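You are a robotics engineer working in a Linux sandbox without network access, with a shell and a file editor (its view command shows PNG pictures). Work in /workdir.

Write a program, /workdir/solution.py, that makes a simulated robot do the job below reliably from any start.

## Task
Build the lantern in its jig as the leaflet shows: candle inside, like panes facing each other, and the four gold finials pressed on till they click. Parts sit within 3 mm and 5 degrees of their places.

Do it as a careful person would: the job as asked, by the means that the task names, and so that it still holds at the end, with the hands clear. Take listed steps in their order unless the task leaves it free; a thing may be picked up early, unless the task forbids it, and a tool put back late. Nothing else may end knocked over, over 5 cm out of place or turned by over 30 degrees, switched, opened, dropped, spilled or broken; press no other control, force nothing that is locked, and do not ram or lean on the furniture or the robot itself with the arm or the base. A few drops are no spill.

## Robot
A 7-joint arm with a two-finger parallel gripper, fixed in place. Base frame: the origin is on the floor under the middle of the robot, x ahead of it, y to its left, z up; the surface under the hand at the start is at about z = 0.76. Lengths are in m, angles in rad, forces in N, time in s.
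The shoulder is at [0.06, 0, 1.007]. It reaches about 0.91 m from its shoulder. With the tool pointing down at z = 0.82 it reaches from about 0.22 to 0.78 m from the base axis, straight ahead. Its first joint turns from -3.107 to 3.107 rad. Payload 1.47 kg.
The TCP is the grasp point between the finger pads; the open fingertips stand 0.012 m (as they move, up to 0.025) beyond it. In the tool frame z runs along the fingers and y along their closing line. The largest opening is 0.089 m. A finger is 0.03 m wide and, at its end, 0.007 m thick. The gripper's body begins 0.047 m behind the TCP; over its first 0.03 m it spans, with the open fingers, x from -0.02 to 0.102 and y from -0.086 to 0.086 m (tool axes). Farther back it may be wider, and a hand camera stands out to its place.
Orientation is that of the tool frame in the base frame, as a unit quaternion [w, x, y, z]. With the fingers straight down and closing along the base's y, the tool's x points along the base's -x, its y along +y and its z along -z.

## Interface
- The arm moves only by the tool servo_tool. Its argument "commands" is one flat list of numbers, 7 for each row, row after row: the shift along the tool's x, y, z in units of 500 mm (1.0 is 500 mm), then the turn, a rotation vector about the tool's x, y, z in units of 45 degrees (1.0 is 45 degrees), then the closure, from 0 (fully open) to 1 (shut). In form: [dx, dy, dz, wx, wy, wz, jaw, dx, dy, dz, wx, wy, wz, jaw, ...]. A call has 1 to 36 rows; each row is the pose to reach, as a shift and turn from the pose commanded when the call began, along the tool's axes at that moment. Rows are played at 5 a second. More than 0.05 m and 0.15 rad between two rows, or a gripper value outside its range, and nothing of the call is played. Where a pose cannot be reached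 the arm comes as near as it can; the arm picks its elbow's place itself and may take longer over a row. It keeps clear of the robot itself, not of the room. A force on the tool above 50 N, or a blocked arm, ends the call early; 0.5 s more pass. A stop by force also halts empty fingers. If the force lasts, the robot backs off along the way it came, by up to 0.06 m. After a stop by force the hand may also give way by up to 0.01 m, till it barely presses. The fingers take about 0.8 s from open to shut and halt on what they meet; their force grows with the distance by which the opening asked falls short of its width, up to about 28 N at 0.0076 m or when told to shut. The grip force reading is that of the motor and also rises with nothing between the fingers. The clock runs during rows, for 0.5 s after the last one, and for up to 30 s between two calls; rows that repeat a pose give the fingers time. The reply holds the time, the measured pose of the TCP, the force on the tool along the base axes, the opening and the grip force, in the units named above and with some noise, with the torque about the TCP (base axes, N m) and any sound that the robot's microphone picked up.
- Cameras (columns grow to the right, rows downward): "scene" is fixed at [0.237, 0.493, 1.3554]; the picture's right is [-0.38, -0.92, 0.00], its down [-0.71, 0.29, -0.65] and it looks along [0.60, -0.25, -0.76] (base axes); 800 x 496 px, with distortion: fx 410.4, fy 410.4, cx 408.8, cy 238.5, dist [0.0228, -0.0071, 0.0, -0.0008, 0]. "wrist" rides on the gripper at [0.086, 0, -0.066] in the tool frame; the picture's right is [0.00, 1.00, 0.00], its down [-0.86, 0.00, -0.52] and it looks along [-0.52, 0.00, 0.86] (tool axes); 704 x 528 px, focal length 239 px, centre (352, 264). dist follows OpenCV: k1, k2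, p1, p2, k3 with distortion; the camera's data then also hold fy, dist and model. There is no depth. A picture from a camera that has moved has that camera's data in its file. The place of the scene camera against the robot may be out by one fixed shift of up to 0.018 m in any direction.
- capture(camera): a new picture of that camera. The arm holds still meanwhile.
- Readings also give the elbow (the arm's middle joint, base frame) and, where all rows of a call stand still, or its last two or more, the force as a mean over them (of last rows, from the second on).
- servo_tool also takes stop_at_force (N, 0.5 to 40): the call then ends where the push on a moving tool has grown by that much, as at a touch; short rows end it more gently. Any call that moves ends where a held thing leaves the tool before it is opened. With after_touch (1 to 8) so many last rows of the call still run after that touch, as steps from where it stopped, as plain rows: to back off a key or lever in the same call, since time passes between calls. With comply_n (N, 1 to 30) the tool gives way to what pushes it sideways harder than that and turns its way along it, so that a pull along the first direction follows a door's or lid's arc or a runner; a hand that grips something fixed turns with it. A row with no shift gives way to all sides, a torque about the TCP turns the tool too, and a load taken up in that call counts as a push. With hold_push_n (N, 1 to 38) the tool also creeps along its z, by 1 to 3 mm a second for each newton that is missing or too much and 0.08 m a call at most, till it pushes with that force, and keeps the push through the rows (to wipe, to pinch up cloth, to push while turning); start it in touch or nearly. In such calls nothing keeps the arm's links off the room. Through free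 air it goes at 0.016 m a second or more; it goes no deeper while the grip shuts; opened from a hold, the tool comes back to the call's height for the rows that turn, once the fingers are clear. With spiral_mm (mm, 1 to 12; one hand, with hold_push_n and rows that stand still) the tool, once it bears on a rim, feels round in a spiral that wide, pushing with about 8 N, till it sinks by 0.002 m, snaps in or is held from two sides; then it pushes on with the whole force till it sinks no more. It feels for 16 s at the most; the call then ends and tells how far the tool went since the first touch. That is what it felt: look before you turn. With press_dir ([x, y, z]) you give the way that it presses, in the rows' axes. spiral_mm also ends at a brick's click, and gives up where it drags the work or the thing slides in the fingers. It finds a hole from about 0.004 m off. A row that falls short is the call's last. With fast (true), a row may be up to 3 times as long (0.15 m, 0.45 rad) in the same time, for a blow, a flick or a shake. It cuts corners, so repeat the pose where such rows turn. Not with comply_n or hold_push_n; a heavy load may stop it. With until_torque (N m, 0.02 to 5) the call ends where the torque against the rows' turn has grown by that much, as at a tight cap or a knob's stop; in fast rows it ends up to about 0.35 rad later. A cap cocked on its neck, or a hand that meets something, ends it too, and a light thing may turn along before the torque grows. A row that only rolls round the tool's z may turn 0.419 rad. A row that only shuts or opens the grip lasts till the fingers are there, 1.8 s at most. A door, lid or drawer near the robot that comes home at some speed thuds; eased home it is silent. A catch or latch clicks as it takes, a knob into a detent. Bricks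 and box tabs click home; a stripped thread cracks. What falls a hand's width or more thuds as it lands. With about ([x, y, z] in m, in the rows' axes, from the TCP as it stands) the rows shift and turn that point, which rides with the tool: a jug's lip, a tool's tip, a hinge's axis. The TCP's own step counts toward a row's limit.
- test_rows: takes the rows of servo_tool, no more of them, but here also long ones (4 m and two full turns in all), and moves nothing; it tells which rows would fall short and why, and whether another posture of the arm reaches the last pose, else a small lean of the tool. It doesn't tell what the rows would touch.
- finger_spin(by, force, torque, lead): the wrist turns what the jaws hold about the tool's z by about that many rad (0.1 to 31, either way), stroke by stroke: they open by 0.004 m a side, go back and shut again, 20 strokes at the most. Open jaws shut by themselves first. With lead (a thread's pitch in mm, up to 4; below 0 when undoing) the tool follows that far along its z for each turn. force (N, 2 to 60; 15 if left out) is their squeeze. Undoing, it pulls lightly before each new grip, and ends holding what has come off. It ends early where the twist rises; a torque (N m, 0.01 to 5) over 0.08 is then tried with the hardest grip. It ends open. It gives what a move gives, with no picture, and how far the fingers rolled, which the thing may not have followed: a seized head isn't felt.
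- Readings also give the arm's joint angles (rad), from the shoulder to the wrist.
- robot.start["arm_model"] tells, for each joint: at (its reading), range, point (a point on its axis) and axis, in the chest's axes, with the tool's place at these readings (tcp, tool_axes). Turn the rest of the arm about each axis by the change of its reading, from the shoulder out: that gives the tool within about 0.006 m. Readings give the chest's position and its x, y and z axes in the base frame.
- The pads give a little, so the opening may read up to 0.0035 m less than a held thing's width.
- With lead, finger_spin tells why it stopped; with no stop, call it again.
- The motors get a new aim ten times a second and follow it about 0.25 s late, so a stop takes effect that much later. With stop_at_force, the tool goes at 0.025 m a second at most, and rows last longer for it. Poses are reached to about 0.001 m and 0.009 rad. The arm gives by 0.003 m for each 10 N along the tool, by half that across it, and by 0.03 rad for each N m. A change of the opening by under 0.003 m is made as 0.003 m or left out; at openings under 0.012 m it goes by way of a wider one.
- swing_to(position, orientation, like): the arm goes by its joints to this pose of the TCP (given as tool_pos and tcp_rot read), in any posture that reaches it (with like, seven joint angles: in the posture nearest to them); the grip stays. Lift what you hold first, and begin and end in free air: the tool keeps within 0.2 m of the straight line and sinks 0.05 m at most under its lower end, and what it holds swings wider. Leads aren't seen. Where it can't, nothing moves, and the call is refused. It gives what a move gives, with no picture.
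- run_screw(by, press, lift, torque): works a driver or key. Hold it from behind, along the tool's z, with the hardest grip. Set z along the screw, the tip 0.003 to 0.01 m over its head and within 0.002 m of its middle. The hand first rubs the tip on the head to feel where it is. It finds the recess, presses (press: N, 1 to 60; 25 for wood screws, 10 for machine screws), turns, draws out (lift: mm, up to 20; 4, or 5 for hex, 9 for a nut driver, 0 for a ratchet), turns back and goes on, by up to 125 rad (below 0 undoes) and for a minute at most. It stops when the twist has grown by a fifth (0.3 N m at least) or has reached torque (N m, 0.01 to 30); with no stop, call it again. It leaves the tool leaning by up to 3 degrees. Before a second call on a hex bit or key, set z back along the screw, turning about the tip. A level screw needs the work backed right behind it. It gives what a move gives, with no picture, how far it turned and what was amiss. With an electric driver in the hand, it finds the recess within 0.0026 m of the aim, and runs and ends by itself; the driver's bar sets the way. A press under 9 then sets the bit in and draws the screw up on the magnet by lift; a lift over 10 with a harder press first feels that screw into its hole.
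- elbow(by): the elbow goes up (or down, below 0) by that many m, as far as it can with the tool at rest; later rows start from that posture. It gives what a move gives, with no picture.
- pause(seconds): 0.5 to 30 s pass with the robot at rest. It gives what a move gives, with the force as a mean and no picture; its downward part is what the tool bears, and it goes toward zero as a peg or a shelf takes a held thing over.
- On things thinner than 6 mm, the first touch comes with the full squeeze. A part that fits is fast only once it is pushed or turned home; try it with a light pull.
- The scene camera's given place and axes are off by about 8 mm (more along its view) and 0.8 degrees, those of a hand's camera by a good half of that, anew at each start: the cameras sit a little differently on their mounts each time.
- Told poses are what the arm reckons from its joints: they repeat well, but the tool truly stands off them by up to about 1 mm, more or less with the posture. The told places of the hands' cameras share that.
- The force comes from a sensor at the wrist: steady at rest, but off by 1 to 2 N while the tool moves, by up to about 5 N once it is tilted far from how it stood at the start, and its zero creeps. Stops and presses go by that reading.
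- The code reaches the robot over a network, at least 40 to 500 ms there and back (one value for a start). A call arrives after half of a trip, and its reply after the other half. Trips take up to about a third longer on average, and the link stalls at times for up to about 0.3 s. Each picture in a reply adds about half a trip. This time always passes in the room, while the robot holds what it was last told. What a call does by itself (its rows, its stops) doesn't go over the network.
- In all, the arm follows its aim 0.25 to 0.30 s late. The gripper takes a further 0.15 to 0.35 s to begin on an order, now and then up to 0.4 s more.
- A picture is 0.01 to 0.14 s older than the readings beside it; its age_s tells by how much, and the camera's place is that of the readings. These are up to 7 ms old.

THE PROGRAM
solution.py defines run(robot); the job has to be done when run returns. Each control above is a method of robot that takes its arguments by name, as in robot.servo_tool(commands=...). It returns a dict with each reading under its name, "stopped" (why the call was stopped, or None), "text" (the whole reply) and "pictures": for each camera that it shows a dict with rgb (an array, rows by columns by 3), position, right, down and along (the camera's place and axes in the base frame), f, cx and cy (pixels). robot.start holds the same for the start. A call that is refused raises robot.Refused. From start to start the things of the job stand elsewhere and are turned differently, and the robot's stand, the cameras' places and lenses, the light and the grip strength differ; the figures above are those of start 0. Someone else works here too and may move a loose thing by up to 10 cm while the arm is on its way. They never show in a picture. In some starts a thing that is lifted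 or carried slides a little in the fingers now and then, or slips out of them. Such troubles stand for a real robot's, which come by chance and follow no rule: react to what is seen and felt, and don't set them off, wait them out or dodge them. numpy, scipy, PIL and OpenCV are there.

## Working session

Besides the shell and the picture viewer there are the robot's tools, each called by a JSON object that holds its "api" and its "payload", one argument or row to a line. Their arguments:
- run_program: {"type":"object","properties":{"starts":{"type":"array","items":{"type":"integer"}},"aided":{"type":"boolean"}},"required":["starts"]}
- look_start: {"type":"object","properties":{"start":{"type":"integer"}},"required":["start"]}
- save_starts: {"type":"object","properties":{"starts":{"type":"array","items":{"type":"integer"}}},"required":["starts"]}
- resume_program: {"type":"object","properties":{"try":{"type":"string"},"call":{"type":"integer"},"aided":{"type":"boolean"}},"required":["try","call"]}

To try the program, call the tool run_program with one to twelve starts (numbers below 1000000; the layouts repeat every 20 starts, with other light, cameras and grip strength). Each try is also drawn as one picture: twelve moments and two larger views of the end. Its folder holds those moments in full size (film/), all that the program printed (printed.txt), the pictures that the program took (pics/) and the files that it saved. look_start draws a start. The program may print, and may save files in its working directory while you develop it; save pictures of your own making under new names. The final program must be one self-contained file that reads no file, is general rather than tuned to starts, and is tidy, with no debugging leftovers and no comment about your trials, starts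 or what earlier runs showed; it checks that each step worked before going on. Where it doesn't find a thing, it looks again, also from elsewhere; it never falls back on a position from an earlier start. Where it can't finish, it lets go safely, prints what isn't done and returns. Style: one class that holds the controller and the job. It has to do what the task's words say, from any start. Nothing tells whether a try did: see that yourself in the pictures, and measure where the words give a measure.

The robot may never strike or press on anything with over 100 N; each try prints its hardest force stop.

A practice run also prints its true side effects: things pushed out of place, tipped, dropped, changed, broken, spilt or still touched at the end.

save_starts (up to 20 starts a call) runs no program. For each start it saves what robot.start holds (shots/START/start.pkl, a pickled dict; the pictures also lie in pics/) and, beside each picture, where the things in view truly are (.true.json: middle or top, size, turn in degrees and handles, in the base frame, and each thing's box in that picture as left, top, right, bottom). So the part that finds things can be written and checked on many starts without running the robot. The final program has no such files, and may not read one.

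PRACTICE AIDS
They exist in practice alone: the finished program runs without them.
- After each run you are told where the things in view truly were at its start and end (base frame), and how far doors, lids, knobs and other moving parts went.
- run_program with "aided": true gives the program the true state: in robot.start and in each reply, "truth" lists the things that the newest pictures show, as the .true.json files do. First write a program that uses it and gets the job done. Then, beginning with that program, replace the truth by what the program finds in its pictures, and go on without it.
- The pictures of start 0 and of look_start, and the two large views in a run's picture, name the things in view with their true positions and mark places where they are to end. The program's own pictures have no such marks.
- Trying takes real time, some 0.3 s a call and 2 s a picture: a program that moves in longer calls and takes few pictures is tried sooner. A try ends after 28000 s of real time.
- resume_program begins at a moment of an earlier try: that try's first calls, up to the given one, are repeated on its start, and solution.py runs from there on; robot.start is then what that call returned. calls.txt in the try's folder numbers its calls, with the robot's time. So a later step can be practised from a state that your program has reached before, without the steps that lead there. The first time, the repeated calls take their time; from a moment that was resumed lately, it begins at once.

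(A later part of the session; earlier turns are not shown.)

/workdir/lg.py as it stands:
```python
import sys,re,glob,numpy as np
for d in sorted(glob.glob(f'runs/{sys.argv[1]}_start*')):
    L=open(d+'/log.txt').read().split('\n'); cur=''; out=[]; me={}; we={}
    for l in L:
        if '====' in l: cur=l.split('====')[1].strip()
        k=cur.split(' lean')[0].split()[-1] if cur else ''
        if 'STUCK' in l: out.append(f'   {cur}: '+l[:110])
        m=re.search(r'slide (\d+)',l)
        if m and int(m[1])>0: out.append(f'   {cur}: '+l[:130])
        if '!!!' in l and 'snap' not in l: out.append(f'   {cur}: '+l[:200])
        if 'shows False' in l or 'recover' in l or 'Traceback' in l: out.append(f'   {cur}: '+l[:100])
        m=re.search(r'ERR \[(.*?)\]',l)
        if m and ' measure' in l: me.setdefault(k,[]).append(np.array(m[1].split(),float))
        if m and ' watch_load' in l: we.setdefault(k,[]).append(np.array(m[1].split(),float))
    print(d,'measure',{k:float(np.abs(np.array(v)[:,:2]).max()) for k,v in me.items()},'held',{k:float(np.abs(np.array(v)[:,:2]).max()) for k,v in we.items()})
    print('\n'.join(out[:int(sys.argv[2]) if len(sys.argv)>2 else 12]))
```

{"api": "run_program", "payload": {
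  "starts": [52,53,54,55,56,57,58,59,60,61,62,63],
  "aided": true
}}

```text
start 52: the program ran to its end; ended at 764 s after 405 calls; force stops 0; side effects: none; picture: runs/017_start52/film.png
truly, at the start (base frame, m): battery candle middle [0.395, 0.195, 0.832], turned -90.0 degrees; grooved post middle [0.435, 0.385, 0.866], turned -90.0 degrees; grooved post middle [0.435, 0.315, 0.866], turned -90.0 degrees; grooved post middle [0.51, 0.385, 0.866], turned -90.0 degrees; grooved post middle [0.51, 0.315, 0.866], turned -90.0 degrees; pink lantern pane middle [0.55, -0.155, 0.848], turned -90.0 degrees; blue lantern pane middle [0.55, -0.275, 0.848], turned -90.0 degrees; blue lantern pane middle [0.49, -0.155, 0.848], turned -90.0 degrees; pink lantern pane middle [0.49, -0.275, 0.848], turned -90.0 degrees; lantern top frame middle [0.515, 0.195, 0.83], turned -90.0 degrees; gilt finial middle [0.42, -0.12, 0.818], turned -90.0 degrees; gilt finial middle [0.42, -0.182, 0.818], turned -90.0 degrees; gilt finial middle [0.42, -0.244, 0.818], turned -90.0 degrees; gilt finial middle [0.42, -0.306, 0.818], turned -90.0 degrees; lantern foot middle [0.47, 0.02, 0.811], turned -90.0 degrees; lantern work board middle [0.47, 0.02, 0.792], turned -90.0 degrees
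truly, at the end (base frame, m): battery candle middle [0.469, 0.02, 0.848], turned -90.0 degrees; grooved post middle [0.519, 0.068, 0.874], turned 1.0 degrees; grooved post middle [0.422, -0.028, 0.875], turned -91.0 degrees; grooved post middle [0.422, 0.068, 0.874], turned 0.0 degrees; pink lantern pane middle [0.422, 0.02, 0.87], turned -90.0 degrees; blue lantern pane middle [0.471, -0.027, 0.87], turned 0.0 degrees; blue lantern pane middle [0.471, 0.068, 0.87], turned 0.0 degrees; lantern top frame middle [0.47, 0.02, 0.944], turned 90.0 degrees; gilt finial middle [0.519, 0.069, 0.941], turned -86.0 degrees; gilt finial middle [0.518, -0.028, 0.941], turned -90.0 degrees; gilt finial middle [0.422, 0.068, 0.941], turned -90.0 degrees; gilt finial middle [0.422, -0.028, 0.941], turned -90.0 degrees; lantern foot middle [0.47, 0.02, 0.811], turned -90.0 degrees; lantern work board middle [0.47, 0.02, 0.792], turned -90.0 degrees; sponge middle [0.75, 0.045, 0.776]; felt block middle [0.725, 0.155, 0.774], turned -55.0 degrees
truly, parts that move: drying box door turns from 0 (shut) to 110 (open) degrees: 0 at the start, 0 to 0 on the way, 0 at the end; drying box knob turns from -35 (shut) to 35 (open) degrees: -35 at the start, -35 to -35 on the way, -35 at the end
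The lantern is built.
calls 405 t 763.6 real 781

start 53: the program ran to its end; ended at 726 s after 416 calls; force stops 0; side effects: none; picture: runs/017_start53/film.png
truly, at the start (base frame, m): battery candle middle [0.395, 0.145, 0.832], turned -90.0 degrees; grooved post middle [0.435, 0.335, 0.866], turned -90.0 degrees; grooved post middle [0.435, 0.265, 0.866], turned -90.0 degrees; grooved post middle [0.51, 0.335, 0.866], turned -90.0 degrees; grooved post middle [0.51, 0.265, 0.866], turned -90.0 degrees; pink lantern pane middle [0.55, -0.205, 0.848], turned -90.0 degrees; blue lantern pane middle [0.55, -0.325, 0.848], turned -90.0 degrees; blue lantern pane middle [0.49, -0.205, 0.848], turned -90.0 degrees; pink lantern pane middle [0.49, -0.325, 0.848], turned -90.0 degrees; lantern top frame middle [0.515, 0.145, 0.83], turned -90.0 degrees; gilt finial middle [0.42, -0.17, 0.818], turned -90.0 degrees; gilt finial middle [0.42, -0.232, 0.818], turned -90.0 degrees; gilt finial middle [0.42, -0.294, 0.818], turned -90.0 degrees; gilt finial middle [0.42, -0.356, 0.818], turned -90.0 degrees; lantern foot middle [0.47, -0.03, 0.811], turned -90.0 degrees; lantern work board middle [0.47, -0.03, 0.792], turned -90.0 degrees
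truly, at the end (base frame, m): battery candle middle [0.47, -0.03, 0.848], turned -90.0 degrees; grooved post middle [0.518, -0.078, 0.874], turned -90.0 degrees; grooved post middle [0.422, -0.078, 0.874], turned -90.0 degrees; grooved post middle [0.422, 0.018, 0.874], turned 0.0 degrees; blue lantern pane middle [0.471, -0.079, 0.87], turned 180.0 degrees; blue lantern pane middle [0.471, 0.018, 0.87], turned 0.0 degrees; pink lantern pane middle [0.422, -0.029, 0.87], turned 90.0 degrees; lantern top frame middle [0.47, -0.03, 0.944], turned -90.0 degrees; gilt finial middle [0.518, 0.018, 0.941], turned -91.0 degrees; gilt finial middle [0.518, -0.078, 0.941], turned -88.0 degrees; gilt finial middle [0.422, 0.018, 0.941], turned -91.0 degrees; gilt finial middle [0.422, -0.078, 0.941], turned -91.0 degrees; lantern foot middle [0.47, -0.03, 0.811], turned -90.0 degrees; lantern work board middle [0.47, -0.03, 0.792], turned -90.0 degrees; sponge middle [0.75, -0.005, 0.776]; felt block middle [0.725, 0.105, 0.774], turned -55.0 degrees
truly, parts that move: drying box door turns from 0 (shut) to 110 (open) degrees: 0 at the start, 0 to 0 on the way, 0 at the end; drying box knob turns from -35 (shut) to 35 (open) degrees: -35 at the start, -35 to -35 on the way, -35 at the end
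The lantern is built.
calls 416 t 726.0 real 753

start 54: the program ran to its end; ended at 875 s after 403 calls; force stops 0; side effects: none; picture: runs/017_start54/film.png
truly, at the start (base frame, m): battery candle middle [0.445, 0.245, 0.832], turned -90.0 degrees; grooved post middle [0.485, 0.435, 0.866], turned -90.0 degrees; grooved post middle [0.485, 0.365, 0.866], turned -90.0 degrees; grooved post middle [0.56, 0.435, 0.866], turned -90.0 degrees; grooved post middle [0.56, 0.365, 0.866], turned -90.0 degrees; pink lantern pane middle [0.6, -0.105, 0.848], turned -90.0 degrees; blue lantern pane middle [0.6, -0.225, 0.848], turned -90.0 degrees; blue lantern pane middle [0.54, -0.105, 0.848], turned -90.0 degrees; pink lantern pane middle [0.54, -0.225, 0.848], turned -90.0 degrees; lantern top frame middle [0.565, 0.245, 0.83], turned -90.0 degrees; gilt finial middle [0.47, -0.07, 0.818], turned -90.0 degrees; gilt finial middle [0.47, -0.132, 0.818], turned -90.0 degrees; gilt finial middle [0.47, -0.194, 0.818], turned -90.0 degrees; gilt finial middle [0.47, -0.256, 0.818], turned -90.0 degrees; lantern foot middle [0.52, 0.07, 0.811], turned -90.0 degrees; lantern work board middle [0.52, 0.07, 0.792], turned -90.0 degrees
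truly, at the end (base frame, m): battery candle middle [0.52, 0.07, 0.848], turned -90.0 degrees; grooved post middle [0.568, 0.022, 0.874], turned -91.0 degrees; grooved post middle [0.568, 0.118, 0.874], turned 179.0 degrees; grooved post middle [0.472, 0.022, 0.874], turned -90.0 degrees; grooved post middle [0.472, 0.118, 0.874], turned -1.0 degrees; pink lantern pane middle [0.472, 0.07, 0.87], turned -90.0 degrees; blue lantern pane middle [0.521, 0.022, 0.87], turned 0.0 degrees; blue lantern pane middle [0.521, 0.118, 0.87], turned 0.0 degrees; pink lantern pane middle [0.568, 0.07, 0.87], turned -90.0 degrees; lantern top frame middle [0.52, 0.07, 0.944], turned 90.0 degrees; gilt finial middle [0.568, 0.118, 0.941], turned -90.0 degrees; gilt finial middle [0.568, 0.022, 0.941], turned -91.0 degrees; gilt finial middle [0.472, 0.118, 0.941], turned -90.0 degrees; gilt finial middle [0.473, 0.022, 0.941], turned -91.0 degrees; lantern foot middle [0.52, 0.07, 0.811], turned -90.0 degrees; lantern work board middle [0.52, 0.07, 0.792], turned -90.0 degrees
truly, parts that move: drying box door turns from 0 (shut) to 110 (open) degrees: 0 at the start, 0 to 0 on the way, 0 at the end
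The lantern is built.
calls 403 t 875.1 real 849

start 55: the program ran to its end; ended at 790 s after 406 calls; force stops 0; side effects: none; picture: runs/017_start55/film.png
truly, at the start (base frame, m): battery candle middle [0.495, 0.195, 0.832], turned -90.0 degrees; grooved post middle [0.535, 0.385, 0.866], turned -90.0 degrees; grooved post middle [0.535, 0.315, 0.866], turned -90.0 degrees; grooved post middle [0.61, 0.385, 0.866], turned -90.0 degrees; grooved post middle [0.61, 0.315, 0.866], turned -90.0 degrees; pink lantern pane middle [0.65, -0.155, 0.848], turned -90.0 degrees; blue lantern pane middle [0.65, -0.275, 0.848], turned -90.0 degrees; blue lantern pane middle [0.59, -0.155, 0.848], turned -90.0 degrees; pink lantern pane middle [0.59, -0.275, 0.848], turned -90.0 degrees; lantern top frame middle [0.615, 0.195, 0.83], turned -90.0 degrees; gilt finial middle [0.52, -0.12, 0.818], turned -90.0 degrees; gilt finial middle [0.52, -0.182, 0.818], turned -90.0 degrees; gilt finial middle [0.52, -0.244, 0.818], turned -90.0 degrees; gilt finial middle [0.52, -0.306, 0.818], turned -90.0 degrees
truly, at the end (base frame, m): battery candle middle [0.57, 0.02, 0.848], turned -90.0 degrees; grooved post middle [0.619, 0.068, 0.874], turned 2.0 degrees; grooved post middle [0.523, -0.028, 0.874], turned -90.0 degrees; grooved post middle [0.523, 0.068, 0.874], turned 0.0 degrees; pink lantern pane middle [0.523, 0.02, 0.87], turned 90.0 degrees; blue lantern pane middle [0.571, -0.028, 0.87], turned 0.0 degrees; blue lantern pane middle [0.571, 0.067, 0.87], turned 0.0 degrees; lantern top frame middle [0.57, 0.02, 0.944], turned -90.0 degrees; gilt finial middle [0.618, 0.068, 0.941], turned -90.0 degrees; gilt finial middle [0.619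, -0.028, 0.941], turned -89.0 degrees; gilt finial middle [0.523, 0.068, 0.941], turned -89.0 degrees; gilt finial middle [0.523, -0.028, 0.941], turned -90.0 degrees; lantern foot middle [0.57, 0.02, 0.811], turned -90.0 degrees; lantern work board middle [0.57, 0.02, 0.792], turned -90.0 degrees; sponge middle [0.85, 0.045, 0.776]; felt block middle [0.825, 0.155, 0.774], turned -55.0 degrees
truly, parts that move: drying box door turns from 0 (shut) to 110 (open) degrees: 0 at the start, 0 to 0 on the way, 0 at the end; drying box knob turns from -35 (shut) to 35 (open) degrees: -35 at the start, -35 to -35 on the way, -35 at the end
The lantern is built.
calls 406 t 789.8 real 796

start 56: the program ran to its end; ended at 754 s after 419 calls; force stops 0; side effects: none; picture: runs/017_start56/film.png
truly, at the start (base frame, m): battery candle middle [0.395, 0.145, 0.832], turned -90.0 degrees; grooved post middle [0.435, 0.335, 0.866], turned -90.0 degrees; grooved post middle [0.435, 0.265, 0.866], turned -90.0 degrees; grooved post middle [0.51, 0.335, 0.866], turned -90.0 degrees; grooved post middle [0.51, 0.265, 0.866], turned -90.0 degrees; pink lantern pane middle [0.55, -0.205, 0.848], turned -90.0 degrees; blue lantern pane middle [0.55, -0.325, 0.848], turned -90.0 degrees; blue lantern pane middle [0.49, -0.205, 0.848], turned -90.0 degrees; pink lantern pane middle [0.49, -0.325, 0.848], turned -90.0 degrees; lantern top frame middle [0.515, 0.145, 0.83], turned -90.0 degrees; gilt finial middle [0.42, -0.17, 0.818], turned -90.0 degrees; gilt finial middle [0.42, -0.232, 0.818], turned -90.0 degrees; gilt finial middle [0.42, -0.294, 0.818], turned -90.0 degrees; gilt finial middle [0.42, -0.356, 0.818], turned -90.0 degrees
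truly, at the end (base frame, m): battery candle middle [0.469, -0.03, 0.848], turned -90.0 degrees; grooved post middle [0.518, 0.018, 0.875], turned -179.0 degrees; grooved post middle [0.423, -0.078, 0.875], turned -90.0 degrees; grooved post middle [0.422, 0.018, 0.874], turned 0.0 degrees; blue lantern pane middle [0.471, -0.078, 0.87], turned 0.0 degrees; blue lantern pane middle [0.471, 0.018, 0.87], turned 0.0 degrees; pink lantern pane middle [0.422, -0.03, 0.87], turned 90.0 degrees; lantern top frame middle [0.47, -0.03, 0.944], turned 90.0 degrees; gilt finial middle [0.518, 0.018, 0.941], turned -90.0 degrees; gilt finial middle [0.519, -0.078, 0.941], turned -90.0 degrees; gilt finial middle [0.422, 0.018, 0.941], turned -91.0 degrees; gilt finial middle [0.423, -0.077, 0.941], turned -90.0 degrees; lantern foot middle [0.47, -0.03, 0.811], turned -90.0 degrees; lantern work board middle [0.47, -0.03, 0.792], turned -90.0 degrees; sponge middle [0.75, -0.005, 0.776]; felt block middle [0.725, 0.105, 0.774], turned -55.0 degrees
truly, parts that move: drying box door turns from 0 (shut) to 110 (open) degrees: 0 at the start, 0 to 0 on the way, 0 at the end; drying box knob turns from -35 (shut) to 35 (open) degrees: -35 at the start, -35 to -35 on the way, -35 at the end
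The lantern is built.
calls 419 t 753.6 real 775

start 57: the program ran to its end; ended at 785 s after 408 calls; force stops 0; side effects: none; picture: runs/017_start57/film.png
truly, at the start (base frame, m): battery candle middle [0.345, 0.095, 0.832], turned -90.0 degrees; grooved post middle [0.385, 0.285, 0.866], turned -90.0 degrees; grooved post middle [0.385, 0.215, 0.866], turned -90.0 degrees; grooved post middle [0.46, 0.285, 0.866], turned -90.0 degrees; grooved post middle [0.46, 0.215, 0.866], turned -90.0 degrees; pink lantern pane middle [0.5, -0.255, 0.848], turned -90.0 degrees; blue lantern pane middle [0.5, -0.375, 0.848], turned -90.0 degrees; blue lantern pane middle [0.44, -0.255, 0.848], turned -90.0 degrees; pink lantern pane middle [0.44, -0.375, 0.848], turned -90.0 degrees; lantern top frame middle [0.465, 0.095, 0.83], turned -90.0 degrees; gilt finial middle [0.37, -0.22, 0.818], turned -90.0 degrees; gilt finial middle [0.37, -0.282, 0.818], turned -90.0 degrees; gilt finial middle [0.37, -0.344, 0.818], turned -90.0 degrees; gilt finial middle [0.37, -0.406, 0.818], turned -90.0 degrees; lantern foot middle [0.42, -0.08, 0.811], turned -90.0 degrees; lantern work board middle [0.42, -0.08, 0.792], turned -90.0 degrees
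truly, at the end (base frame, m): battery candle middle [0.42, -0.08, 0.848], turned -90.0 degrees; grooved post middle [0.468, -0.128, 0.874], turned -89.0 degrees; grooved post middle [0.372, -0.128, 0.874], turned -92.0 degrees; grooved post middle [0.373, -0.032, 0.874], turned 0.0 degrees; blue lantern pane middle [0.42, -0.129, 0.87], turned 180.0 degrees; blue lantern pane middle [0.421, -0.032, 0.87], turned 0.0 degrees; pink lantern pane middle [0.373, -0.08, 0.87], turned 90.0 degrees; lantern top frame middle [0.42, -0.08, 0.944], turned -90.0 degrees; gilt finial middle [0.468, -0.032, 0.941], turned -95.0 degrees; gilt finial middle [0.468, -0.128, 0.941], turned -92.0 degrees; gilt finial middle [0.373, -0.032, 0.941], turned -89.0 degrees; gilt finial middle [0.372, -0.128, 0.941], turned -90.0 degrees; lantern foot middle [0.42, -0.08, 0.811], turned -90.0 degrees; lantern work board middle [0.42, -0.08, 0.792], turned -90.0 degrees; sponge middle [0.7, -0.055, 0.776]; felt block middle [0.675, 0.055, 0.774], turned -55.0 degrees
truly, parts that move: drying box door turns from 0 (shut) to 110 (open) degrees: 0 at the start, 0 to 0 on the way, 0 at the end; drying box knob turns from -35 (shut) to 35 (open) degrees: -35 at the start, -35 to -35 on the way, -35 at the end
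The lantern is built.
calls 408 t 785.1 real 786

start 58: the program ran to its end; ended at 780 s after 420 calls; force stops 0; side effects: none; picture: runs/017_start58/film.png
truly, at the start (base frame, m): battery candle middle [0.445, 0.245, 0.832], turned -90.0 degrees; grooved post middle [0.485, 0.435, 0.866], turned -90.0 degrees; grooved post middle [0.485, 0.365, 0.866], turned -90.0 degrees; grooved post middle [0.56, 0.435, 0.866], turned -90.0 degrees; grooved post middle [0.56, 0.365, 0.866], turned -90.0 degrees; pink lantern pane middle [0.6, -0.105, 0.848], turned -90.0 degrees; blue lantern pane middle [0.6, -0.225, 0.848], turned -90.0 degrees; blue lantern pane middle [0.54, -0.105, 0.848], turned -90.0 degrees; pink lantern pane middle [0.54, -0.225, 0.848], turned -90.0 degrees; lantern top frame middle [0.565, 0.245, 0.83], turned -90.0 degrees; gilt finial middle [0.47, -0.07, 0.818], turned -90.0 degrees; gilt finial middle [0.47, -0.132, 0.818], turned -90.0 degrees; gilt finial middle [0.47, -0.194, 0.818], turned -90.0 degrees; gilt finial middle [0.47, -0.256, 0.818], turned -90.0 degrees; lantern foot middle [0.52, 0.07, 0.811], turned -90.0 degrees; lantern work board middle [0.52, 0.07, 0.792], turned -90.0 degrees
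truly, at the end (base frame, m): battery candle middle [0.52, 0.071, 0.848], turned -90.0 degrees; grooved post middle [0.568, 0.118, 0.874], turned -1.0 degrees; grooved post middle [0.472, 0.118, 0.874], turned 1.0 degrees; pink lantern pane middle [0.472, 0.07, 0.87], turned -90.0 degrees; blue lantern pane middle [0.522, 0.022, 0.87], turned 0.0 degrees; blue lantern pane middle [0.521, 0.119, 0.87], turned 0.0 degrees; lantern top frame middle [0.52, 0.07, 0.944], turned 90.0 degrees; gilt finial middle [0.568, 0.118, 0.941], turned -93.0 degrees; gilt finial middle [0.569, 0.022, 0.941], turned -90.0 degrees; gilt finial middle [0.472, 0.118, 0.941], turned -90.0 degrees; gilt finial middle [0.473, 0.022, 0.941], turned -90.0 degrees; lantern foot middle [0.52, 0.07, 0.811], turned -90.0 degrees; lantern work board middle [0.52, 0.07, 0.792], turned -90.0 degrees; sponge middle [0.8, 0.095, 0.776]; felt block middle [0.775, 0.205, 0.774], turned -55.0 degrees
truly, parts that move: drying box door turns from 0 (shut) to 110 (open) degrees: 0 at the start, 0 to 0 on the way, 0 at the end; drying box knob turns from -35 (shut) to 35 (open) degrees: -35 at the start, -35 to -35 on the way, -35 at the end
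The lantern is built.
calls 420 t 780.4 real 784

start 59: the program ran to its end; ended at 552 s after 325 calls; force stops 0; side effects: none; picture: runs/017_start59/film.png
truly, at the start (base frame, m): battery candle middle [0.395, 0.145, 0.832], turned -90.0 degrees; grooved post middle [0.435, 0.335, 0.866], turned -90.0 degrees; grooved post middle [0.435, 0.265, 0.866], turned -90.0 degrees; grooved post middle [0.51, 0.335, 0.866], turned -90.0 degrees; grooved post middle [0.51, 0.265, 0.866], turned -90.0 degrees; pink lantern pane middle [0.55, -0.205, 0.848], turned -90.0 degrees; blue lantern pane middle [0.55, -0.325, 0.848], turned -90.0 degrees; blue lantern pane middle [0.49, -0.205, 0.848], turned -90.0 degrees; pink lantern pane middle [0.49, -0.325, 0.848], turned -90.0 degrees; lantern top frame middle [0.515, 0.145, 0.83], turned -90.0 degrees; gilt finial middle [0.42, -0.17, 0.818], turned -90.0 degrees; gilt finial middle [0.42, -0.232, 0.818], turned -90.0 degrees; gilt finial middle [0.42, -0.294, 0.818], turned -90.0 degrees; gilt finial middle [0.42, -0.356, 0.818], turned -90.0 degrees
truly, at the end (base frame, m): grooved post middle [0.518, -0.078, 0.874], turned -90.0 degrees; grooved post middle [0.518, 0.018, 0.874], turned -180.0 degrees; grooved post middle [0.422, -0.078, 0.874], turned -90.0 degrees; grooved post middle [0.422, 0.018, 0.874], turned 1.0 degrees; pink lantern pane middle [0.632, -0.205, 0.783], turned -90.0 degrees; blue lantern pane middle [0.47, -0.078, 0.87], turned 180.0 degrees; blue lantern pane middle [0.47, 0.019, 0.87], turned 0.0 degrees; pink lantern pane middle [0.518, -0.03, 0.87], turned -90.0 degrees; lantern top frame middle [0.515, 0.145, 0.83], turned -90.0 degrees; gilt finial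 middle [0.42, -0.17, 0.818], turned -90.0 degrees; gilt finial middle [0.42, -0.232, 0.818], turned -90.0 degrees; gilt finial middle [0.42, -0.294, 0.818], turned -90.0 degrees; gilt finial middle [0.42, -0.356, 0.818], turned -90.0 degrees; drying box plug middle [0.72, -0.648, 0.92], turned 180.0 degrees
truly, parts that move: drying box door turns from 0 (shut) to 110 (open) degrees: 0 at the start, 0 to 0 on the way, 0 at the end; drying box knob turns from -35 (shut) to 35 (open) degrees: -35 at the start, -35 to -35 on the way, -35 at the end
Trying again: stopped in row 4: the held thing left the tool; the commanded pose is now the measured one.
Stopped: no pink pane is to be found. Not done: pink pane, top frame, finial, finial, finial, finial.
calls 325 t 551.5 real 525

start 60: the program ran to its end; ended at 745 s after 423 calls; force stops 0; side effects: none; picture: runs/017_start60/film.png
truly, at the start (base frame, m): battery candle middle [0.345, 0.245, 0.832], turned -90.0 degrees; grooved post middle [0.385, 0.435, 0.866], turned -90.0 degrees; grooved post middle [0.385, 0.365, 0.866], turned -90.0 degrees; grooved post middle [0.46, 0.435, 0.866], turned -90.0 degrees; grooved post middle [0.46, 0.365, 0.866], turned -90.0 degrees; pink lantern pane middle [0.5, -0.105, 0.848], turned -90.0 degrees; blue lantern pane middle [0.5, -0.225, 0.848], turned -90.0 degrees; blue lantern pane middle [0.44, -0.105, 0.848], turned -90.0 degrees; pink lantern pane middle [0.44, -0.225, 0.848], turned -90.0 degrees; lantern top frame middle [0.465, 0.245, 0.83], turned -90.0 degrees; gilt finial middle [0.37, -0.07, 0.818], turned -90.0 degrees; gilt finial middle [0.37, -0.132, 0.818], turned -90.0 degrees; gilt finial middle [0.37, -0.194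, 0.818], turned -90.0 degrees; gilt finial middle [0.37, -0.256, 0.818], turned -90.0 degrees; lantern foot middle [0.42, 0.07, 0.811], turned -90.0 degrees; lantern work board middle [0.42, 0.07, 0.792], turned -90.0 degrees
truly, at the end (base frame, m): battery candle middle [0.42, 0.071, 0.848], turned -91.0 degrees; grooved post middle [0.468, 0.022, 0.874], turned -90.0 degrees; grooved post middle [0.468, 0.118, 0.874], turned -180.0 degrees; grooved post middle [0.372, 0.022, 0.874], turned -89.0 degrees; grooved post middle [0.372, 0.118, 0.874], turned 0.0 degrees; pink lantern pane middle [0.372, 0.07, 0.87], turned -90.0 degrees; blue lantern pane middle [0.42, 0.022, 0.87], turned 0.0 degrees; blue lantern pane middle [0.421, 0.118, 0.87], turned 0.0 degrees; lantern top frame middle [0.42, 0.07, 0.944], turned 90.0 degrees; gilt finial middle [0.468, 0.118, 0.941], turned -90.0 degrees; gilt finial middle [0.468, 0.022, 0.941], turned -89.0 degrees; gilt finial middle [0.372, 0.118, 0.941], turned -90.0 degrees; gilt finial middle [0.372, 0.022, 0.941], turned -90.0 degrees; lantern foot middle [0.42, 0.07, 0.811], turned -90.0 degrees; lantern work board middle [0.42, 0.07, 0.792], turned -90.0 degrees; sponge middle [0.7, 0.095, 0.776]
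truly, parts that move: drying box door turns from 0 (shut) to 110 (open) degrees: 0 at the start, 0 to 0 on the way, 0 at the end
The lantern is built.
calls 423 t 745.1 real 792

start 61: the program ran to its end; ended at 794 s after 408 calls; force stops 0; side effects: none; picture: runs/017_start61/film.png
truly, at the start (base frame, m): battery candle middle [0.345, 0.295, 0.832], turned -90.0 degrees; grooved post middle [0.385, 0.485, 0.866], turned -90.0 degrees; grooved post middle [0.385, 0.415, 0.866], turned -90.0 degrees; grooved post middle [0.46, 0.485, 0.866], turned -90.0 degrees; grooved post middle [0.46, 0.415, 0.866], turned -90.0 degrees; pink lantern pane middle [0.5, -0.055, 0.848], turned -90.0 degrees; blue lantern pane middle [0.5, -0.175, 0.848], turned -90.0 degrees; blue lantern pane middle [0.44, -0.055, 0.848], turned -90.0 degrees; pink lantern pane middle [0.44, -0.175, 0.848], turned -90.0 degrees; lantern top frame middle [0.465, 0.295, 0.83], turned -90.0 degrees; gilt finial middle [0.37, -0.02, 0.818], turned -90.0 degrees; gilt finial middle [0.37, -0.082, 0.818], turned -90.0 degrees; gilt finial middle [0.37, -0.144, 0.818], turned -90.0 degrees; gilt finial middle [0.37, -0.206, 0.818], turned -90.0 degrees
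truly, at the end (base frame, m): battery candle middle [0.42, 0.119, 0.848], turned -91.0 degrees; grooved post middle [0.468, 0.168, 0.874], turned 180.0 degrees; grooved post middle [0.372, 0.168, 0.874], turned -1.0 degrees; pink lantern pane middle [0.372, 0.12, 0.87], turned 90.0 degrees; blue lantern pane middle [0.421, 0.072, 0.87], turned 0.0 degrees; blue lantern pane middle [0.421, 0.168, 0.87], turned 0.0 degrees; lantern top frame middle [0.42, 0.12, 0.944], turned -90.0 degrees; gilt finial middle [0.468, 0.168, 0.941], turned -90.0 degrees; gilt finial middle [0.468, 0.072, 0.941], turned -91.0 degrees; gilt finial middle [0.372, 0.168, 0.941], turned -90.0 degrees; gilt finial middle [0.372, 0.072, 0.941], turned -90.0 degrees; lantern foot middle [0.42, 0.12, 0.811], turned -90.0 degrees; lantern work board middle [0.42, 0.12, 0.792], turned -90.0 degrees; sponge middle [0.7, 0.145, 0.776]; felt block middle [0.675, 0.255, 0.774], turned -55.0 degrees
truly, parts that move: drying box door turns from 0 (shut) to 110 (open) degrees: 0 at the start, 0 to 0 on the way, 0 at the end; drying box knob turns from -35 (shut) to 35 (open) degrees: -35 at the start, -35 to -35 on the way, -35 at the end
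The lantern is built.
calls 408 t 794.1 real 793

start 62: the program ran to its end; ended at 785 s after 409 calls; force stops 0; side effects: none; picture: runs/017_start62/film.png
truly, at the start (base frame, m): battery candle middle [0.395, 0.095, 0.832], turned -90.0 degrees; grooved post middle [0.435, 0.285, 0.866], turned -90.0 degrees; grooved post middle [0.435, 0.215, 0.866], turned -90.0 degrees; grooved post middle [0.51, 0.285, 0.866], turned -90.0 degrees; grooved post middle [0.51, 0.215, 0.866], turned -90.0 degrees; pink lantern pane middle [0.55, -0.255, 0.848], turned -90.0 degrees; blue lantern pane middle [0.55, -0.375, 0.848], turned -90.0 degrees; blue lantern pane middle [0.49, -0.255, 0.848], turned -90.0 degrees; pink lantern pane middle [0.49, -0.375, 0.848], turned -90.0 degrees; lantern top frame middle [0.515, 0.095, 0.83], turned -90.0 degrees; gilt finial middle [0.42, -0.22, 0.818], turned -90.0 degrees; gilt finial middle [0.42, -0.282, 0.818], turned -90.0 degrees; gilt finial middle [0.42, -0.344, 0.818], turned -90.0 degrees; gilt finial middle [0.42, -0.406, 0.818], turned -90.0 degrees; lantern foot middle [0.47, -0.08, 0.811], turned -90.0 degrees; lantern work board middle [0.47, -0.08, 0.792], turned -90.0 degrees
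truly, at the end (base frame, m): battery candle middle [0.47, -0.08, 0.848], turned -90.0 degrees; grooved post middle [0.519, -0.032, 0.874], turned -180.0 degrees; grooved post middle [0.422, -0.128, 0.874], turned -91.0 degrees; grooved post middle [0.423, -0.032, 0.874], turned 1.0 degrees; blue lantern pane middle [0.471, -0.128, 0.87], turned 0.0 degrees; blue lantern pane middle [0.471, -0.032, 0.87], turned 0.0 degrees; pink lantern pane middle [0.422, -0.08, 0.87], turned -90.0 degrees; lantern top frame middle [0.47, -0.08, 0.944], turned 90.0 degrees; gilt finial middle [0.518, -0.032, 0.941], turned -90.0 degrees; gilt finial middle [0.518, -0.128, 0.941], turned -90.0 degrees; gilt finial middle [0.423, -0.032, 0.941], turned -90.0 degrees; gilt finial middle [0.422, -0.128, 0.941], turned -90.0 degrees; lantern foot middle [0.47, -0.08, 0.811], turned -90.0 degrees; lantern work board middle [0.47, -0.08, 0.792], turned -90.0 degrees; sponge middle [0.75, -0.055, 0.776]; felt block middle [0.725, 0.055, 0.774], turned -55.0 degrees
truly, parts that move: drying box door turns from 0 (shut) to 110 (open) degrees: 0 at the start, 0 to 0 on the way, 0 at the end; drying box knob turns from -35 (shut) to 35 (open) degrees: -35 at the start, -35 to -35 on the way, -35 at the end
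The lantern is built.
calls 409 t 785.2 real 813

start 63: the program ran to its end; ended at 830 s after 403 calls; force stops 0; side effects: none; picture: runs/017_start63/film.png
truly, at the start (base frame, m): battery candle middle [0.345, 0.195, 0.832], turned -90.0 degrees; grooved post middle [0.385, 0.385, 0.866], turned -90.0 degrees; grooved post middle [0.385, 0.315, 0.866], turned -90.0 degrees; grooved post middle [0.46, 0.385, 0.866], turned -90.0 degrees; grooved post middle [0.46, 0.315, 0.866], turned -90.0 degrees; pink lantern pane middle [0.5, -0.155, 0.848], turned -90.0 degrees; blue lantern pane middle [0.5, -0.275, 0.848], turned -90.0 degrees; blue lantern pane middle [0.44, -0.155, 0.848], turned -90.0 degrees; pink lantern pane middle [0.44, -0.275, 0.848], turned -90.0 degrees; lantern top frame middle [0.465, 0.195, 0.83], turned -90.0 degrees; gilt finial middle [0.37, -0.12, 0.818], turned -90.0 degrees; gilt finial middle [0.37, -0.182, 0.818], turned -90.0 degrees; gilt finial middle [0.37, -0.244, 0.818], turned -90.0 degrees; gilt finial middle [0.37, -0.306, 0.818], turned -90.0 degrees; lantern foot middle [0.42, 0.02, 0.811], turned -90.0 degrees; lantern work board middle [0.42, 0.02, 0.792], turned -90.0 degrees
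truly, at the end (base frame, m): battery candle middle [0.42, 0.021, 0.848], turned -90.0 degrees; grooved post middle [0.468, 0.068, 0.874], turned 0.0 degrees; grooved post middle [0.372, -0.028, 0.874], turned -92.0 degrees; grooved post middle [0.373, 0.068, 0.874], turned 0.0 degrees; pink lantern pane middle [0.373, 0.02, 0.87], turned -90.0 degrees; blue lantern pane middle [0.421, -0.028, 0.87], turned 0.0 degrees; blue lantern pane middle [0.421, 0.067, 0.87], turned 0.0 degrees; lantern top frame middle [0.42, 0.019, 0.944], turned 90.0 degrees; gilt finial middle [0.468, 0.068, 0.941], turned -90.0 degrees; gilt finial middle [0.468, -0.028, 0.941], turned -90.0 degrees; gilt finial middle [0.373, 0.068, 0.941], turned -90.0 degrees; gilt finial middle [0.373, -0.028, 0.941], turned -90.0 degrees; lantern foot middle [0.42, 0.02, 0.811], turned -90.0 degrees; lantern work board middle [0.42, 0.02, 0.792], turned -90.0 degrees; sponge middle [0.7, 0.045, 0.776]; felt block middle [0.675, 0.155, 0.774], turned -55.0 degrees
truly, parts that move: drying box door turns from 0 (shut) to 110 (open) degrees: 0 at the start, 0 to 0 on the way, 0 at the end; drying box knob turns from -35 (shut) to 35 (open) degrees: -35 at the start, -35 to -35 on the way, -35 at the end
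The lantern is built.
calls 403 t 830.2 real 831
```

```bash
cd /workdir && tail -22 runs/017_start59/log.txt | cut -c1-220; grep -h "      lean" runs/017_*/log.txt | tr -d '[]' | awk '{printf "%.1f\n", sqrt($2*$2+$3*$3)}' | sort | uniq -c | tr '\n' ';'; python lg.py 017 30 | grep -E "STUCK|shows|recover" | cut -c1-100; ls runs/017_start59/film
```

```text
[269 t482 p269] wedges False true tilts [0, 0, 0, 0]
      fit blue pane d [-0.  -0.1  0. ] [ 0.   0.  -0.1] n 11 s 1.00
[270 t482 p270] shows True ERR [-0.  -1.3 -0.8] true yaw 180.0 tilt 0
[288 t504 p288] survey 
     top frame [ 45.1 174.4 -14. ] [ 0.  0. 90.] ERR [ 0.9 -2.1 -0.8] true yaw -90.0 tilt 0
     finial [ -50.1 -203.3  -14. ] [0. 0. 0.] ERR [-0.7 -2.4 -0.3] true yaw -90.0 tilt 0
     finial [ -49.9 -141.   -14. ] [0. 0. 0.] ERR [-0.3 -2.2 -0.3] true yaw -90.0 tilt 0
     finial [ -49.8 -326.7  -14. ] [0. 0. 0.] ERR [-0.9 -1.8 -0.3] true yaw -90.0 tilt 0
     finial [ -49.9 -265.3  -14. ] [0. 0. 0.] ERR [-0.7 -2.4 -0.3] true yaw -90.0 tilt 0
[306 t528 p306] survey 
     top frame [ 45.1 174.4 -14. ] [ 0.  0. 90.] ERR [ 0.9 -2.1 -0.8] true yaw -90.0 tilt 0
     finial [ -50.1 -203.3  -14. ] [0. 0. 0.] ERR [-0.7 -2.4 -0.3] true yaw -90.0 tilt 0
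     finial [ -49.9 -141.   -14. ] [0. 0. 0.] ERR [-0.3 -2.2 -0.3] true yaw -90.0 tilt 0
     finial [ -49.8 -326.7  -14. ] [0. 0. 0.] ERR [-0.9 -1.8 -0.3] true yaw -90.0 tilt 0
     finial [ -49.9 -265.3  -14. ] [0. 0. 0.] ERR [-0.7 -2.4 -0.3] true yaw -90.0 tilt 0
[324 t550 p324] survey 
     top frame [ 45.1 174.4 -14. ] [ 0.  0. 90.] ERR [ 0.9 -2.1 -0.8] true yaw -90.0 tilt 0
     finial [ -50.1 -203.3  -14. ] [0. 0. 0.] ERR [-0.7 -2.4 -0.3] true yaw -90.0 tilt 0
     finial [ -49.9 -141.   -14. ] [0. 0. 0.] ERR [-0.3 -2.2 -0.3] true yaw -90.0 tilt 0
     finial [ -49.8 -326.7  -14. ] [0. 0. 0.] ERR [-0.9 -1.8 -0.3] true yaw -90.0 tilt 0
     finial [ -49.9 -265.3  -14. ] [0. 0. 0.] ERR [-0.7 -2.4 -0.3] true yaw -90.0 tilt 0
[325 t552 p324] let_go 
     13 0.0;     38 0.5;     22 0.7;      8 1.0;     10 1.1;      1 1.4;      2 1.5;   pink pane lean 0 pick -90 place 90: [253 t518 p248] descend h 7.4 F [0.0, 0.3, 1.0] T [-0.08, 0.0
   pink pane lean 0 pick -90 place -90: [177 t337 p172] descend h 5.3 F [-0.4, -0.2, 0.5] T [0.02, -
   pink pane lean 0 pick -90 place -90: [260 t504 p255] descend h 6.8 F [-0.6, -0.6, 0.4] T [0.01, -
   top frame lean 0 pick 90 place -90: [287 t551 p285] descend h 8.3 F [-0.7, -0.2, -1.0] T [0.03, -
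   top frame lean 0 pick 90 place -90: [294 t562 p292] descend h 8.9 F [-0.9, -0.3, 0.5] T [0.07, -0
   pink pane lean 0 pick -90 place 90: [162 t294 p158] recover 
   pink pane lean 0 pick -90 place 90: [163 t294 p163] shows False ERR [-113.9  173.5   86.2] true y
   pink pane lean 0 pick -90 place 90: [166 t299 p166] shows False ERR [-113.9  173.5   86.2] true y
   pink pane lean 0 pick -90 place 90: [170 t303 p170] shows False ERR [-113.9  173.5   86.2] true y
   post lean 0 pick -1 place 0: [149 t266 p147] descend h 11.4 F [0.4, 0.1, 0.5] T [-0.03, 0.07, 0.0
   post lean 0 pick -1 place 0: [156 t273 p154] descend h 11.4 F [-0.2, 0.2, 0.7] T [-0.04, 0.03, 0.
   post lean 0 pick -1 place 0: [163 t281 p161] descend h 10.4 F [0.1, 0.2, 0.5] T [-0.04, 0.04, 0.0
   top frame lean 0 pick 90 place -90: [287 t571 p285] descend h 9.3 F [-0.5, 0.2, 0.4] T [0.03, -0.
00_0s.png
01_25s.png
02_50s.png
03_81s.png
04_117s.png
05_153s.png
06_196s.png
07_245s.png
08_307s.png
09_359s.png
10_445s.png
11_552s.png
```

View /workdir/runs/017_start59/film.png

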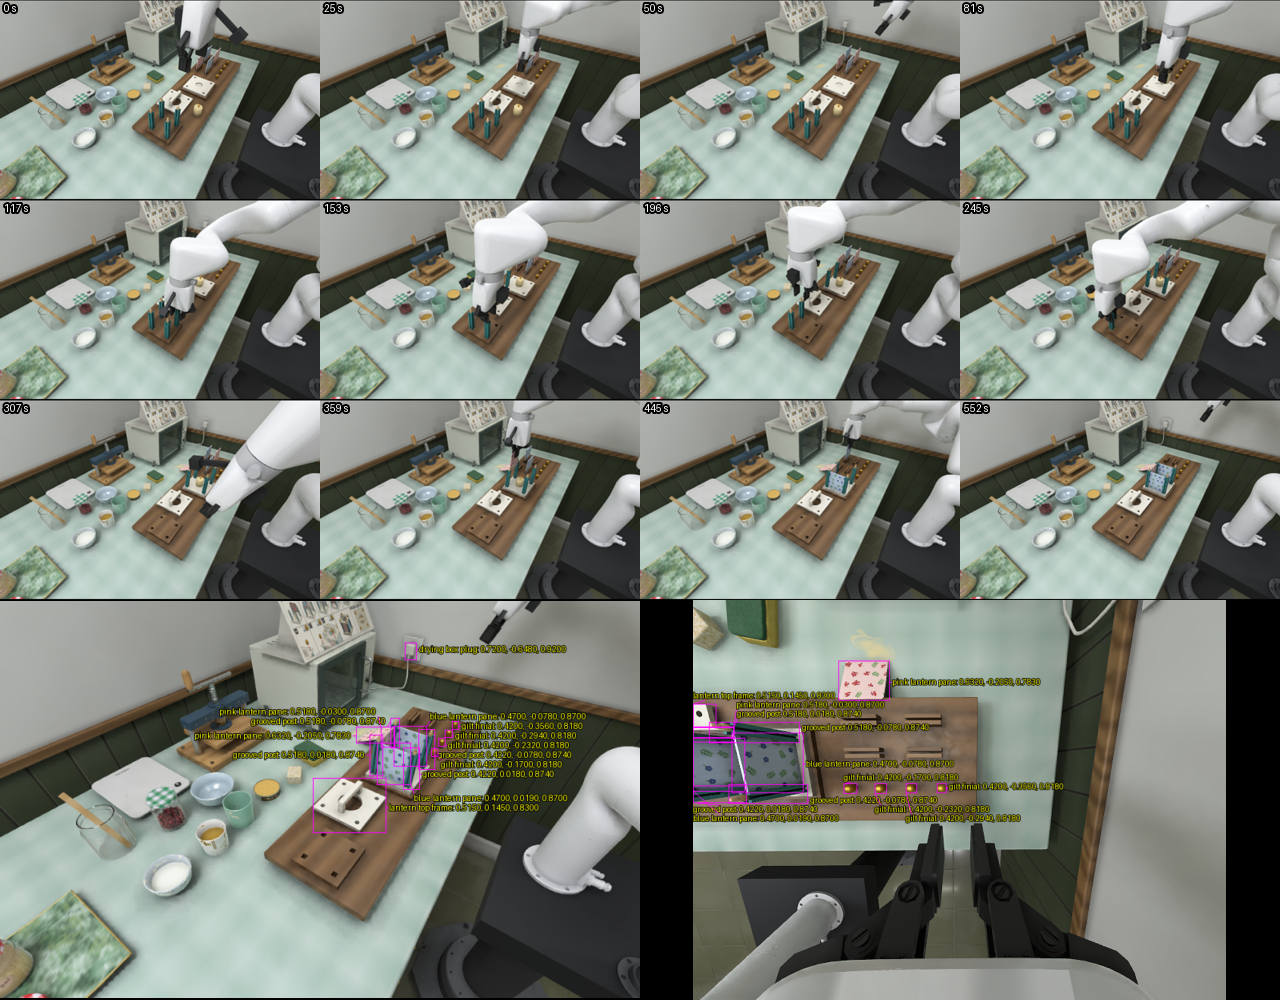

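```bash
cd /workdir && grep -n -B7 -A2 "left the tool" runs/017_start59/log.txt runs/012_start35/log.txt runs/013_start48/log.txt -h | cut -c1-220; for f in $(grep -l "descend h 11.4" runs/017*/log.txt); do echo $f; grep -B12 -A26 -m1 "descend h 11.4" $f | cut -c1-150; done
```

```text
76-      fit foot d [0.2 0.1 0. ] [0. 0. 0.] n 48 s 1.00
77-[147 t270 p145] descend h -0.8 F [-0.1, 0.0, 0.1] T [0.0, 0.01, -0.01]
78-      fit post d [-0.5  0.4  0. ] [ 0.   0.  -0.2] n 48 s 0.71
79-[150 t273 p150] shows True ERR [ 0.2 -1.1 -0.3] true yaw -90.0 tilt 0
80-[150 t273 p150] plan ==== pink pane lean 0 pick -90 place 90
81-[154 t278 p154] measure ERR [-0.3 -1.2 -0.8] true yaw -90.0 tilt 0 joints [-0.04, 0.07, -0.407, 2.047, 0.136, 0.878, -0.52]
82-[159 t290 p158] take w 0.0029
83:   !!! 160 None stopped in row 4: the held thing left the tool; the commanded pose is now the measured one [0.5492, -0.2056, 1.064] [0.0, 0.2, -0.2]
84-[162 t294 p158] recover 
85-      fit pink pane d [0. 0. 0.] [ 0.  0. -0.] n 0 s 0.00
--
79-      fit foot d [-0.4  0.2  0. ] [ 0.   0.  -0.1] n 49 s 1.00
80-[143 t264 p141] descend h 0.0 F [0.2, -0.1, 0.7] T [0.01, 0.05, 0.0]
81-      fit post d [ 0.1 -0.1  0. ] [ 0.   0.  -0.4] n 54 s 0.76
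82-[146 t268 p146] shows True ERR [-0.3 -0.3 -0.2] true yaw -90.0 tilt 0
83-[146 t268 p146] plan ==== pink pane lean 0 pick 90 place -90
84-[150 t273 p150] measure ERR [-0.1 -0.6 -0.7] true yaw -90.0 tilt 0 joints [-0.171, 0.305, -0.394, 1.759, 0.255, 0.967, -0.677]
85-[155 t285 p154] pick w 0.0027
86:   !!! 157 None stopped in row 15: the held thing left the tool; the commanded pose is now the measured one [0.6053, -0.1093, 1.0753] [0.1, -0.2, 0.0]
87-[159 t292 p154] recover 
88-[171 t306 p171] survey 
--
133-      fit foot d [-0.5  0.1  0. ] [0.  0.  0.1] n 33 s 1.00
134-[244 t489 p239] descend h 0.1 F [0.3, 0.1, 1.8] T [-0.02, 0.07, -0.02]
135-      fit pink pane d [0.  0.3 0. ] [ 0.  0. -0.] n 3 s 1.00
136-[247 t492 p247] shows True ERR [ 0.9 -0.1 -1.5] true yaw 90.0 tilt 0
137-[247 t492 p247] plan ==== top frame lean 0 pick 90 place 90
138-[251 t499 p251] measure ERR [ 0.3  0.5 -1.5] true yaw -90.0 tilt 0 joints [0.499, 0.436, 0.037, 1.627, -0.017, 1.082, -1.03]
139-[256 t509 p255] pick w 0.0135
140:   !!! 259 None stopped in row 2: the held thing left the tool; the commanded pose is now the measured one [0.5207, 0.1189, 1.0224] [0.3, -0.2, 1.0]
141-[261 t516 p255] recover 
142-[273 t531 p273] survey 
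runs/017_start60/log.txt
[127 t227 p125] descend h -0.3 F [-0.5, 0.1, 1.0] T [0.01, -0.08, 0.02]
      fit post d [-0.6  0.3  0. ] [ 0.   0.  -0.4] n 53 s 0.75
[130 t230 p130] shows True ERR [-1.   0.6 -0.4] true yaw 0.0 tilt 0
[130 t230 p130] plan ==== post lean 0 pick -1 place 0
[134 t236 p134] measure ERR [-4.   0.3 -0.4] true yaw -90.0 tilt 0 joints [0.559, 0.433, 0.347, 1.504, -0.159, 1.232, 0.939]
[139 t245 p138] take w 0.0159
      fit post d [0.  0.2 0. ] [ 0. -0.  0.] n 12 s 0.33
[143 t250 p143] watch_load slide 1 [ 0.1 -0.2 87.8] [ 0.  0. -0.] ERR [-3.3  1.9 -2.3] true yaw -89.0 tilt 0
[145 t259 p143] descend h 25.0 F [-0.1, -0.1, 0.1] T [0.03, 0.0, 0.01]
      fit post d [ 0. -0.  0.] [-0.1  0.  -0. ] n 15 s 0.42
[147 t260 p147] watch_load slide 1 [ 0.1 -0.1 87.8] [-0.  0.  0.] ERR [-3.1  1.1 -2.5] true yaw -89.0 tilt 0
      fit foot d [0.  0.2 0. ] [ 0.   0.  -0.1] n 49 s 1.00
[149 t266 p147] descend h 11.4 F [0.4, 0.1, 0.5] T [-0.03, 0.07, 0.03] STUCK
      fit post d [ 0.  -0.2  0. ] [-0.2  0.   0. ] n 14 s 0.39
[150 t266 p150] watch_load slide 1 [ 0.1  0.1 87.8] [-0.2 -0.   0. ] ERR [-3.6  1.3 -2. ] true yaw -90.0 tilt 0
      fit post d [0. 0. 0.] [-0. -0. -0.] n 14 s 0.39
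[152 t267 p152] watch_load slide 1 [ 0.1  0.  87.8] [-0.2  0.  -0. ] ERR [-3.3  1.3 -2. ] true yaw -90.0 tilt 0
      fit foot d [-0.4  0.2  0. ] [ 0.   0.  -0.1] n 53 s 1.00
      fit post d [-0. -0.  0.] [-0.  0. -0.] n 14 s 0.39
[154 t268 p154] watch_load slide 1 [ 0.1  0.1 87.8] [-0.3 -0.  -0. ] ERR [-3.2  1.6 -2.3] true yaw -89.0 tilt 0
      fit foot d [-0.1 -0.   0. ] [ 0.   0.  -0.1] n 49 s 1.00
[156 t273 p154] descend h 11.4 F [-0.2, 0.2, 0.7] T [-0.04, 0.03, 0.02] STUCK
      fit post d [-0.  0.  0.] [-0. -0.  0.] n 14 s 0.39
[157 t273 p157] watch_load slide 1 [ 0.1  0.1 87.8] [-0.3 -0.  -0. ] ERR [-2.9  1.1 -2.8] true yaw -90.0 tilt 1
      fit post d [0.  0.1 0. ] [ 0. -0. -0.] n 21 s 0.58
[159 t275 p159] watch_load slide 2 [ 0.1  0.  88.8] [-0.3 -0.  -0. ] ERR [-3.   1.3 -3.9] true yaw -90.0 tilt 1
      fit foot d [-0.2  0.5  0. ] [ 0.   0.  -0.2] n 49 s 1.00
      fit post d [-0. -0.  0.] [ 0.  0. -0.] n 21 s 0.58
[161 t276 p161] watch_load slide 2 [ 0.1  0.  88.8] [-0.2 -0.  -0. ] ERR [-3.3  1.4 -2.9] true yaw -90.0 tilt 1
      fit foot d [0.1 0.2 0. ] [ 0.   0.  -0.1] n 53 s 1.00
[163 t281 p161] descend h 10.4 F [0.1, 0.2, 0.5] T [-0.04, 0.04, 0.02] STUCK
      fit post d [-0.  -0.1  0. ] [-0.1 -0.  -0. ] n 18 s 0.50
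[164 t281 p164] watch_load slide 2 [ 0.1  0.1 88.8] [-0.3 -0.   0. ] ERR [-2.7  1.5 -4.1] true yaw -90.0 tilt 1
      fit post d [-0.  0.  0.] [0. 0. 0.] n 22 s 0.61
[166 t283 p166] watch_load slide 2 [ 0.1  0.1 88.8] [-0.3 -0.   0. ] ERR [-2.8  1.5 -3.5] true yaw -90.0 tilt 1
      fit foot d [0.  0.1 0. ] [ 0.   0.  -0.1] n 51 s 1.00
      fit post d [0. 0. 0.] [ 0.  0. -0.] n 21 s 0.58
[168 t284 p168] watch_load slide 2 [ 0.1  0.1 88.8] [-0.3 -0.   0. ] ERR [-3.6  0.7 -3.6] true yaw -90.0 tilt 1
      fit foot d [-0.1  0.   0. ] [ 0.   0.  -0.1] n 53 s 1.00
```

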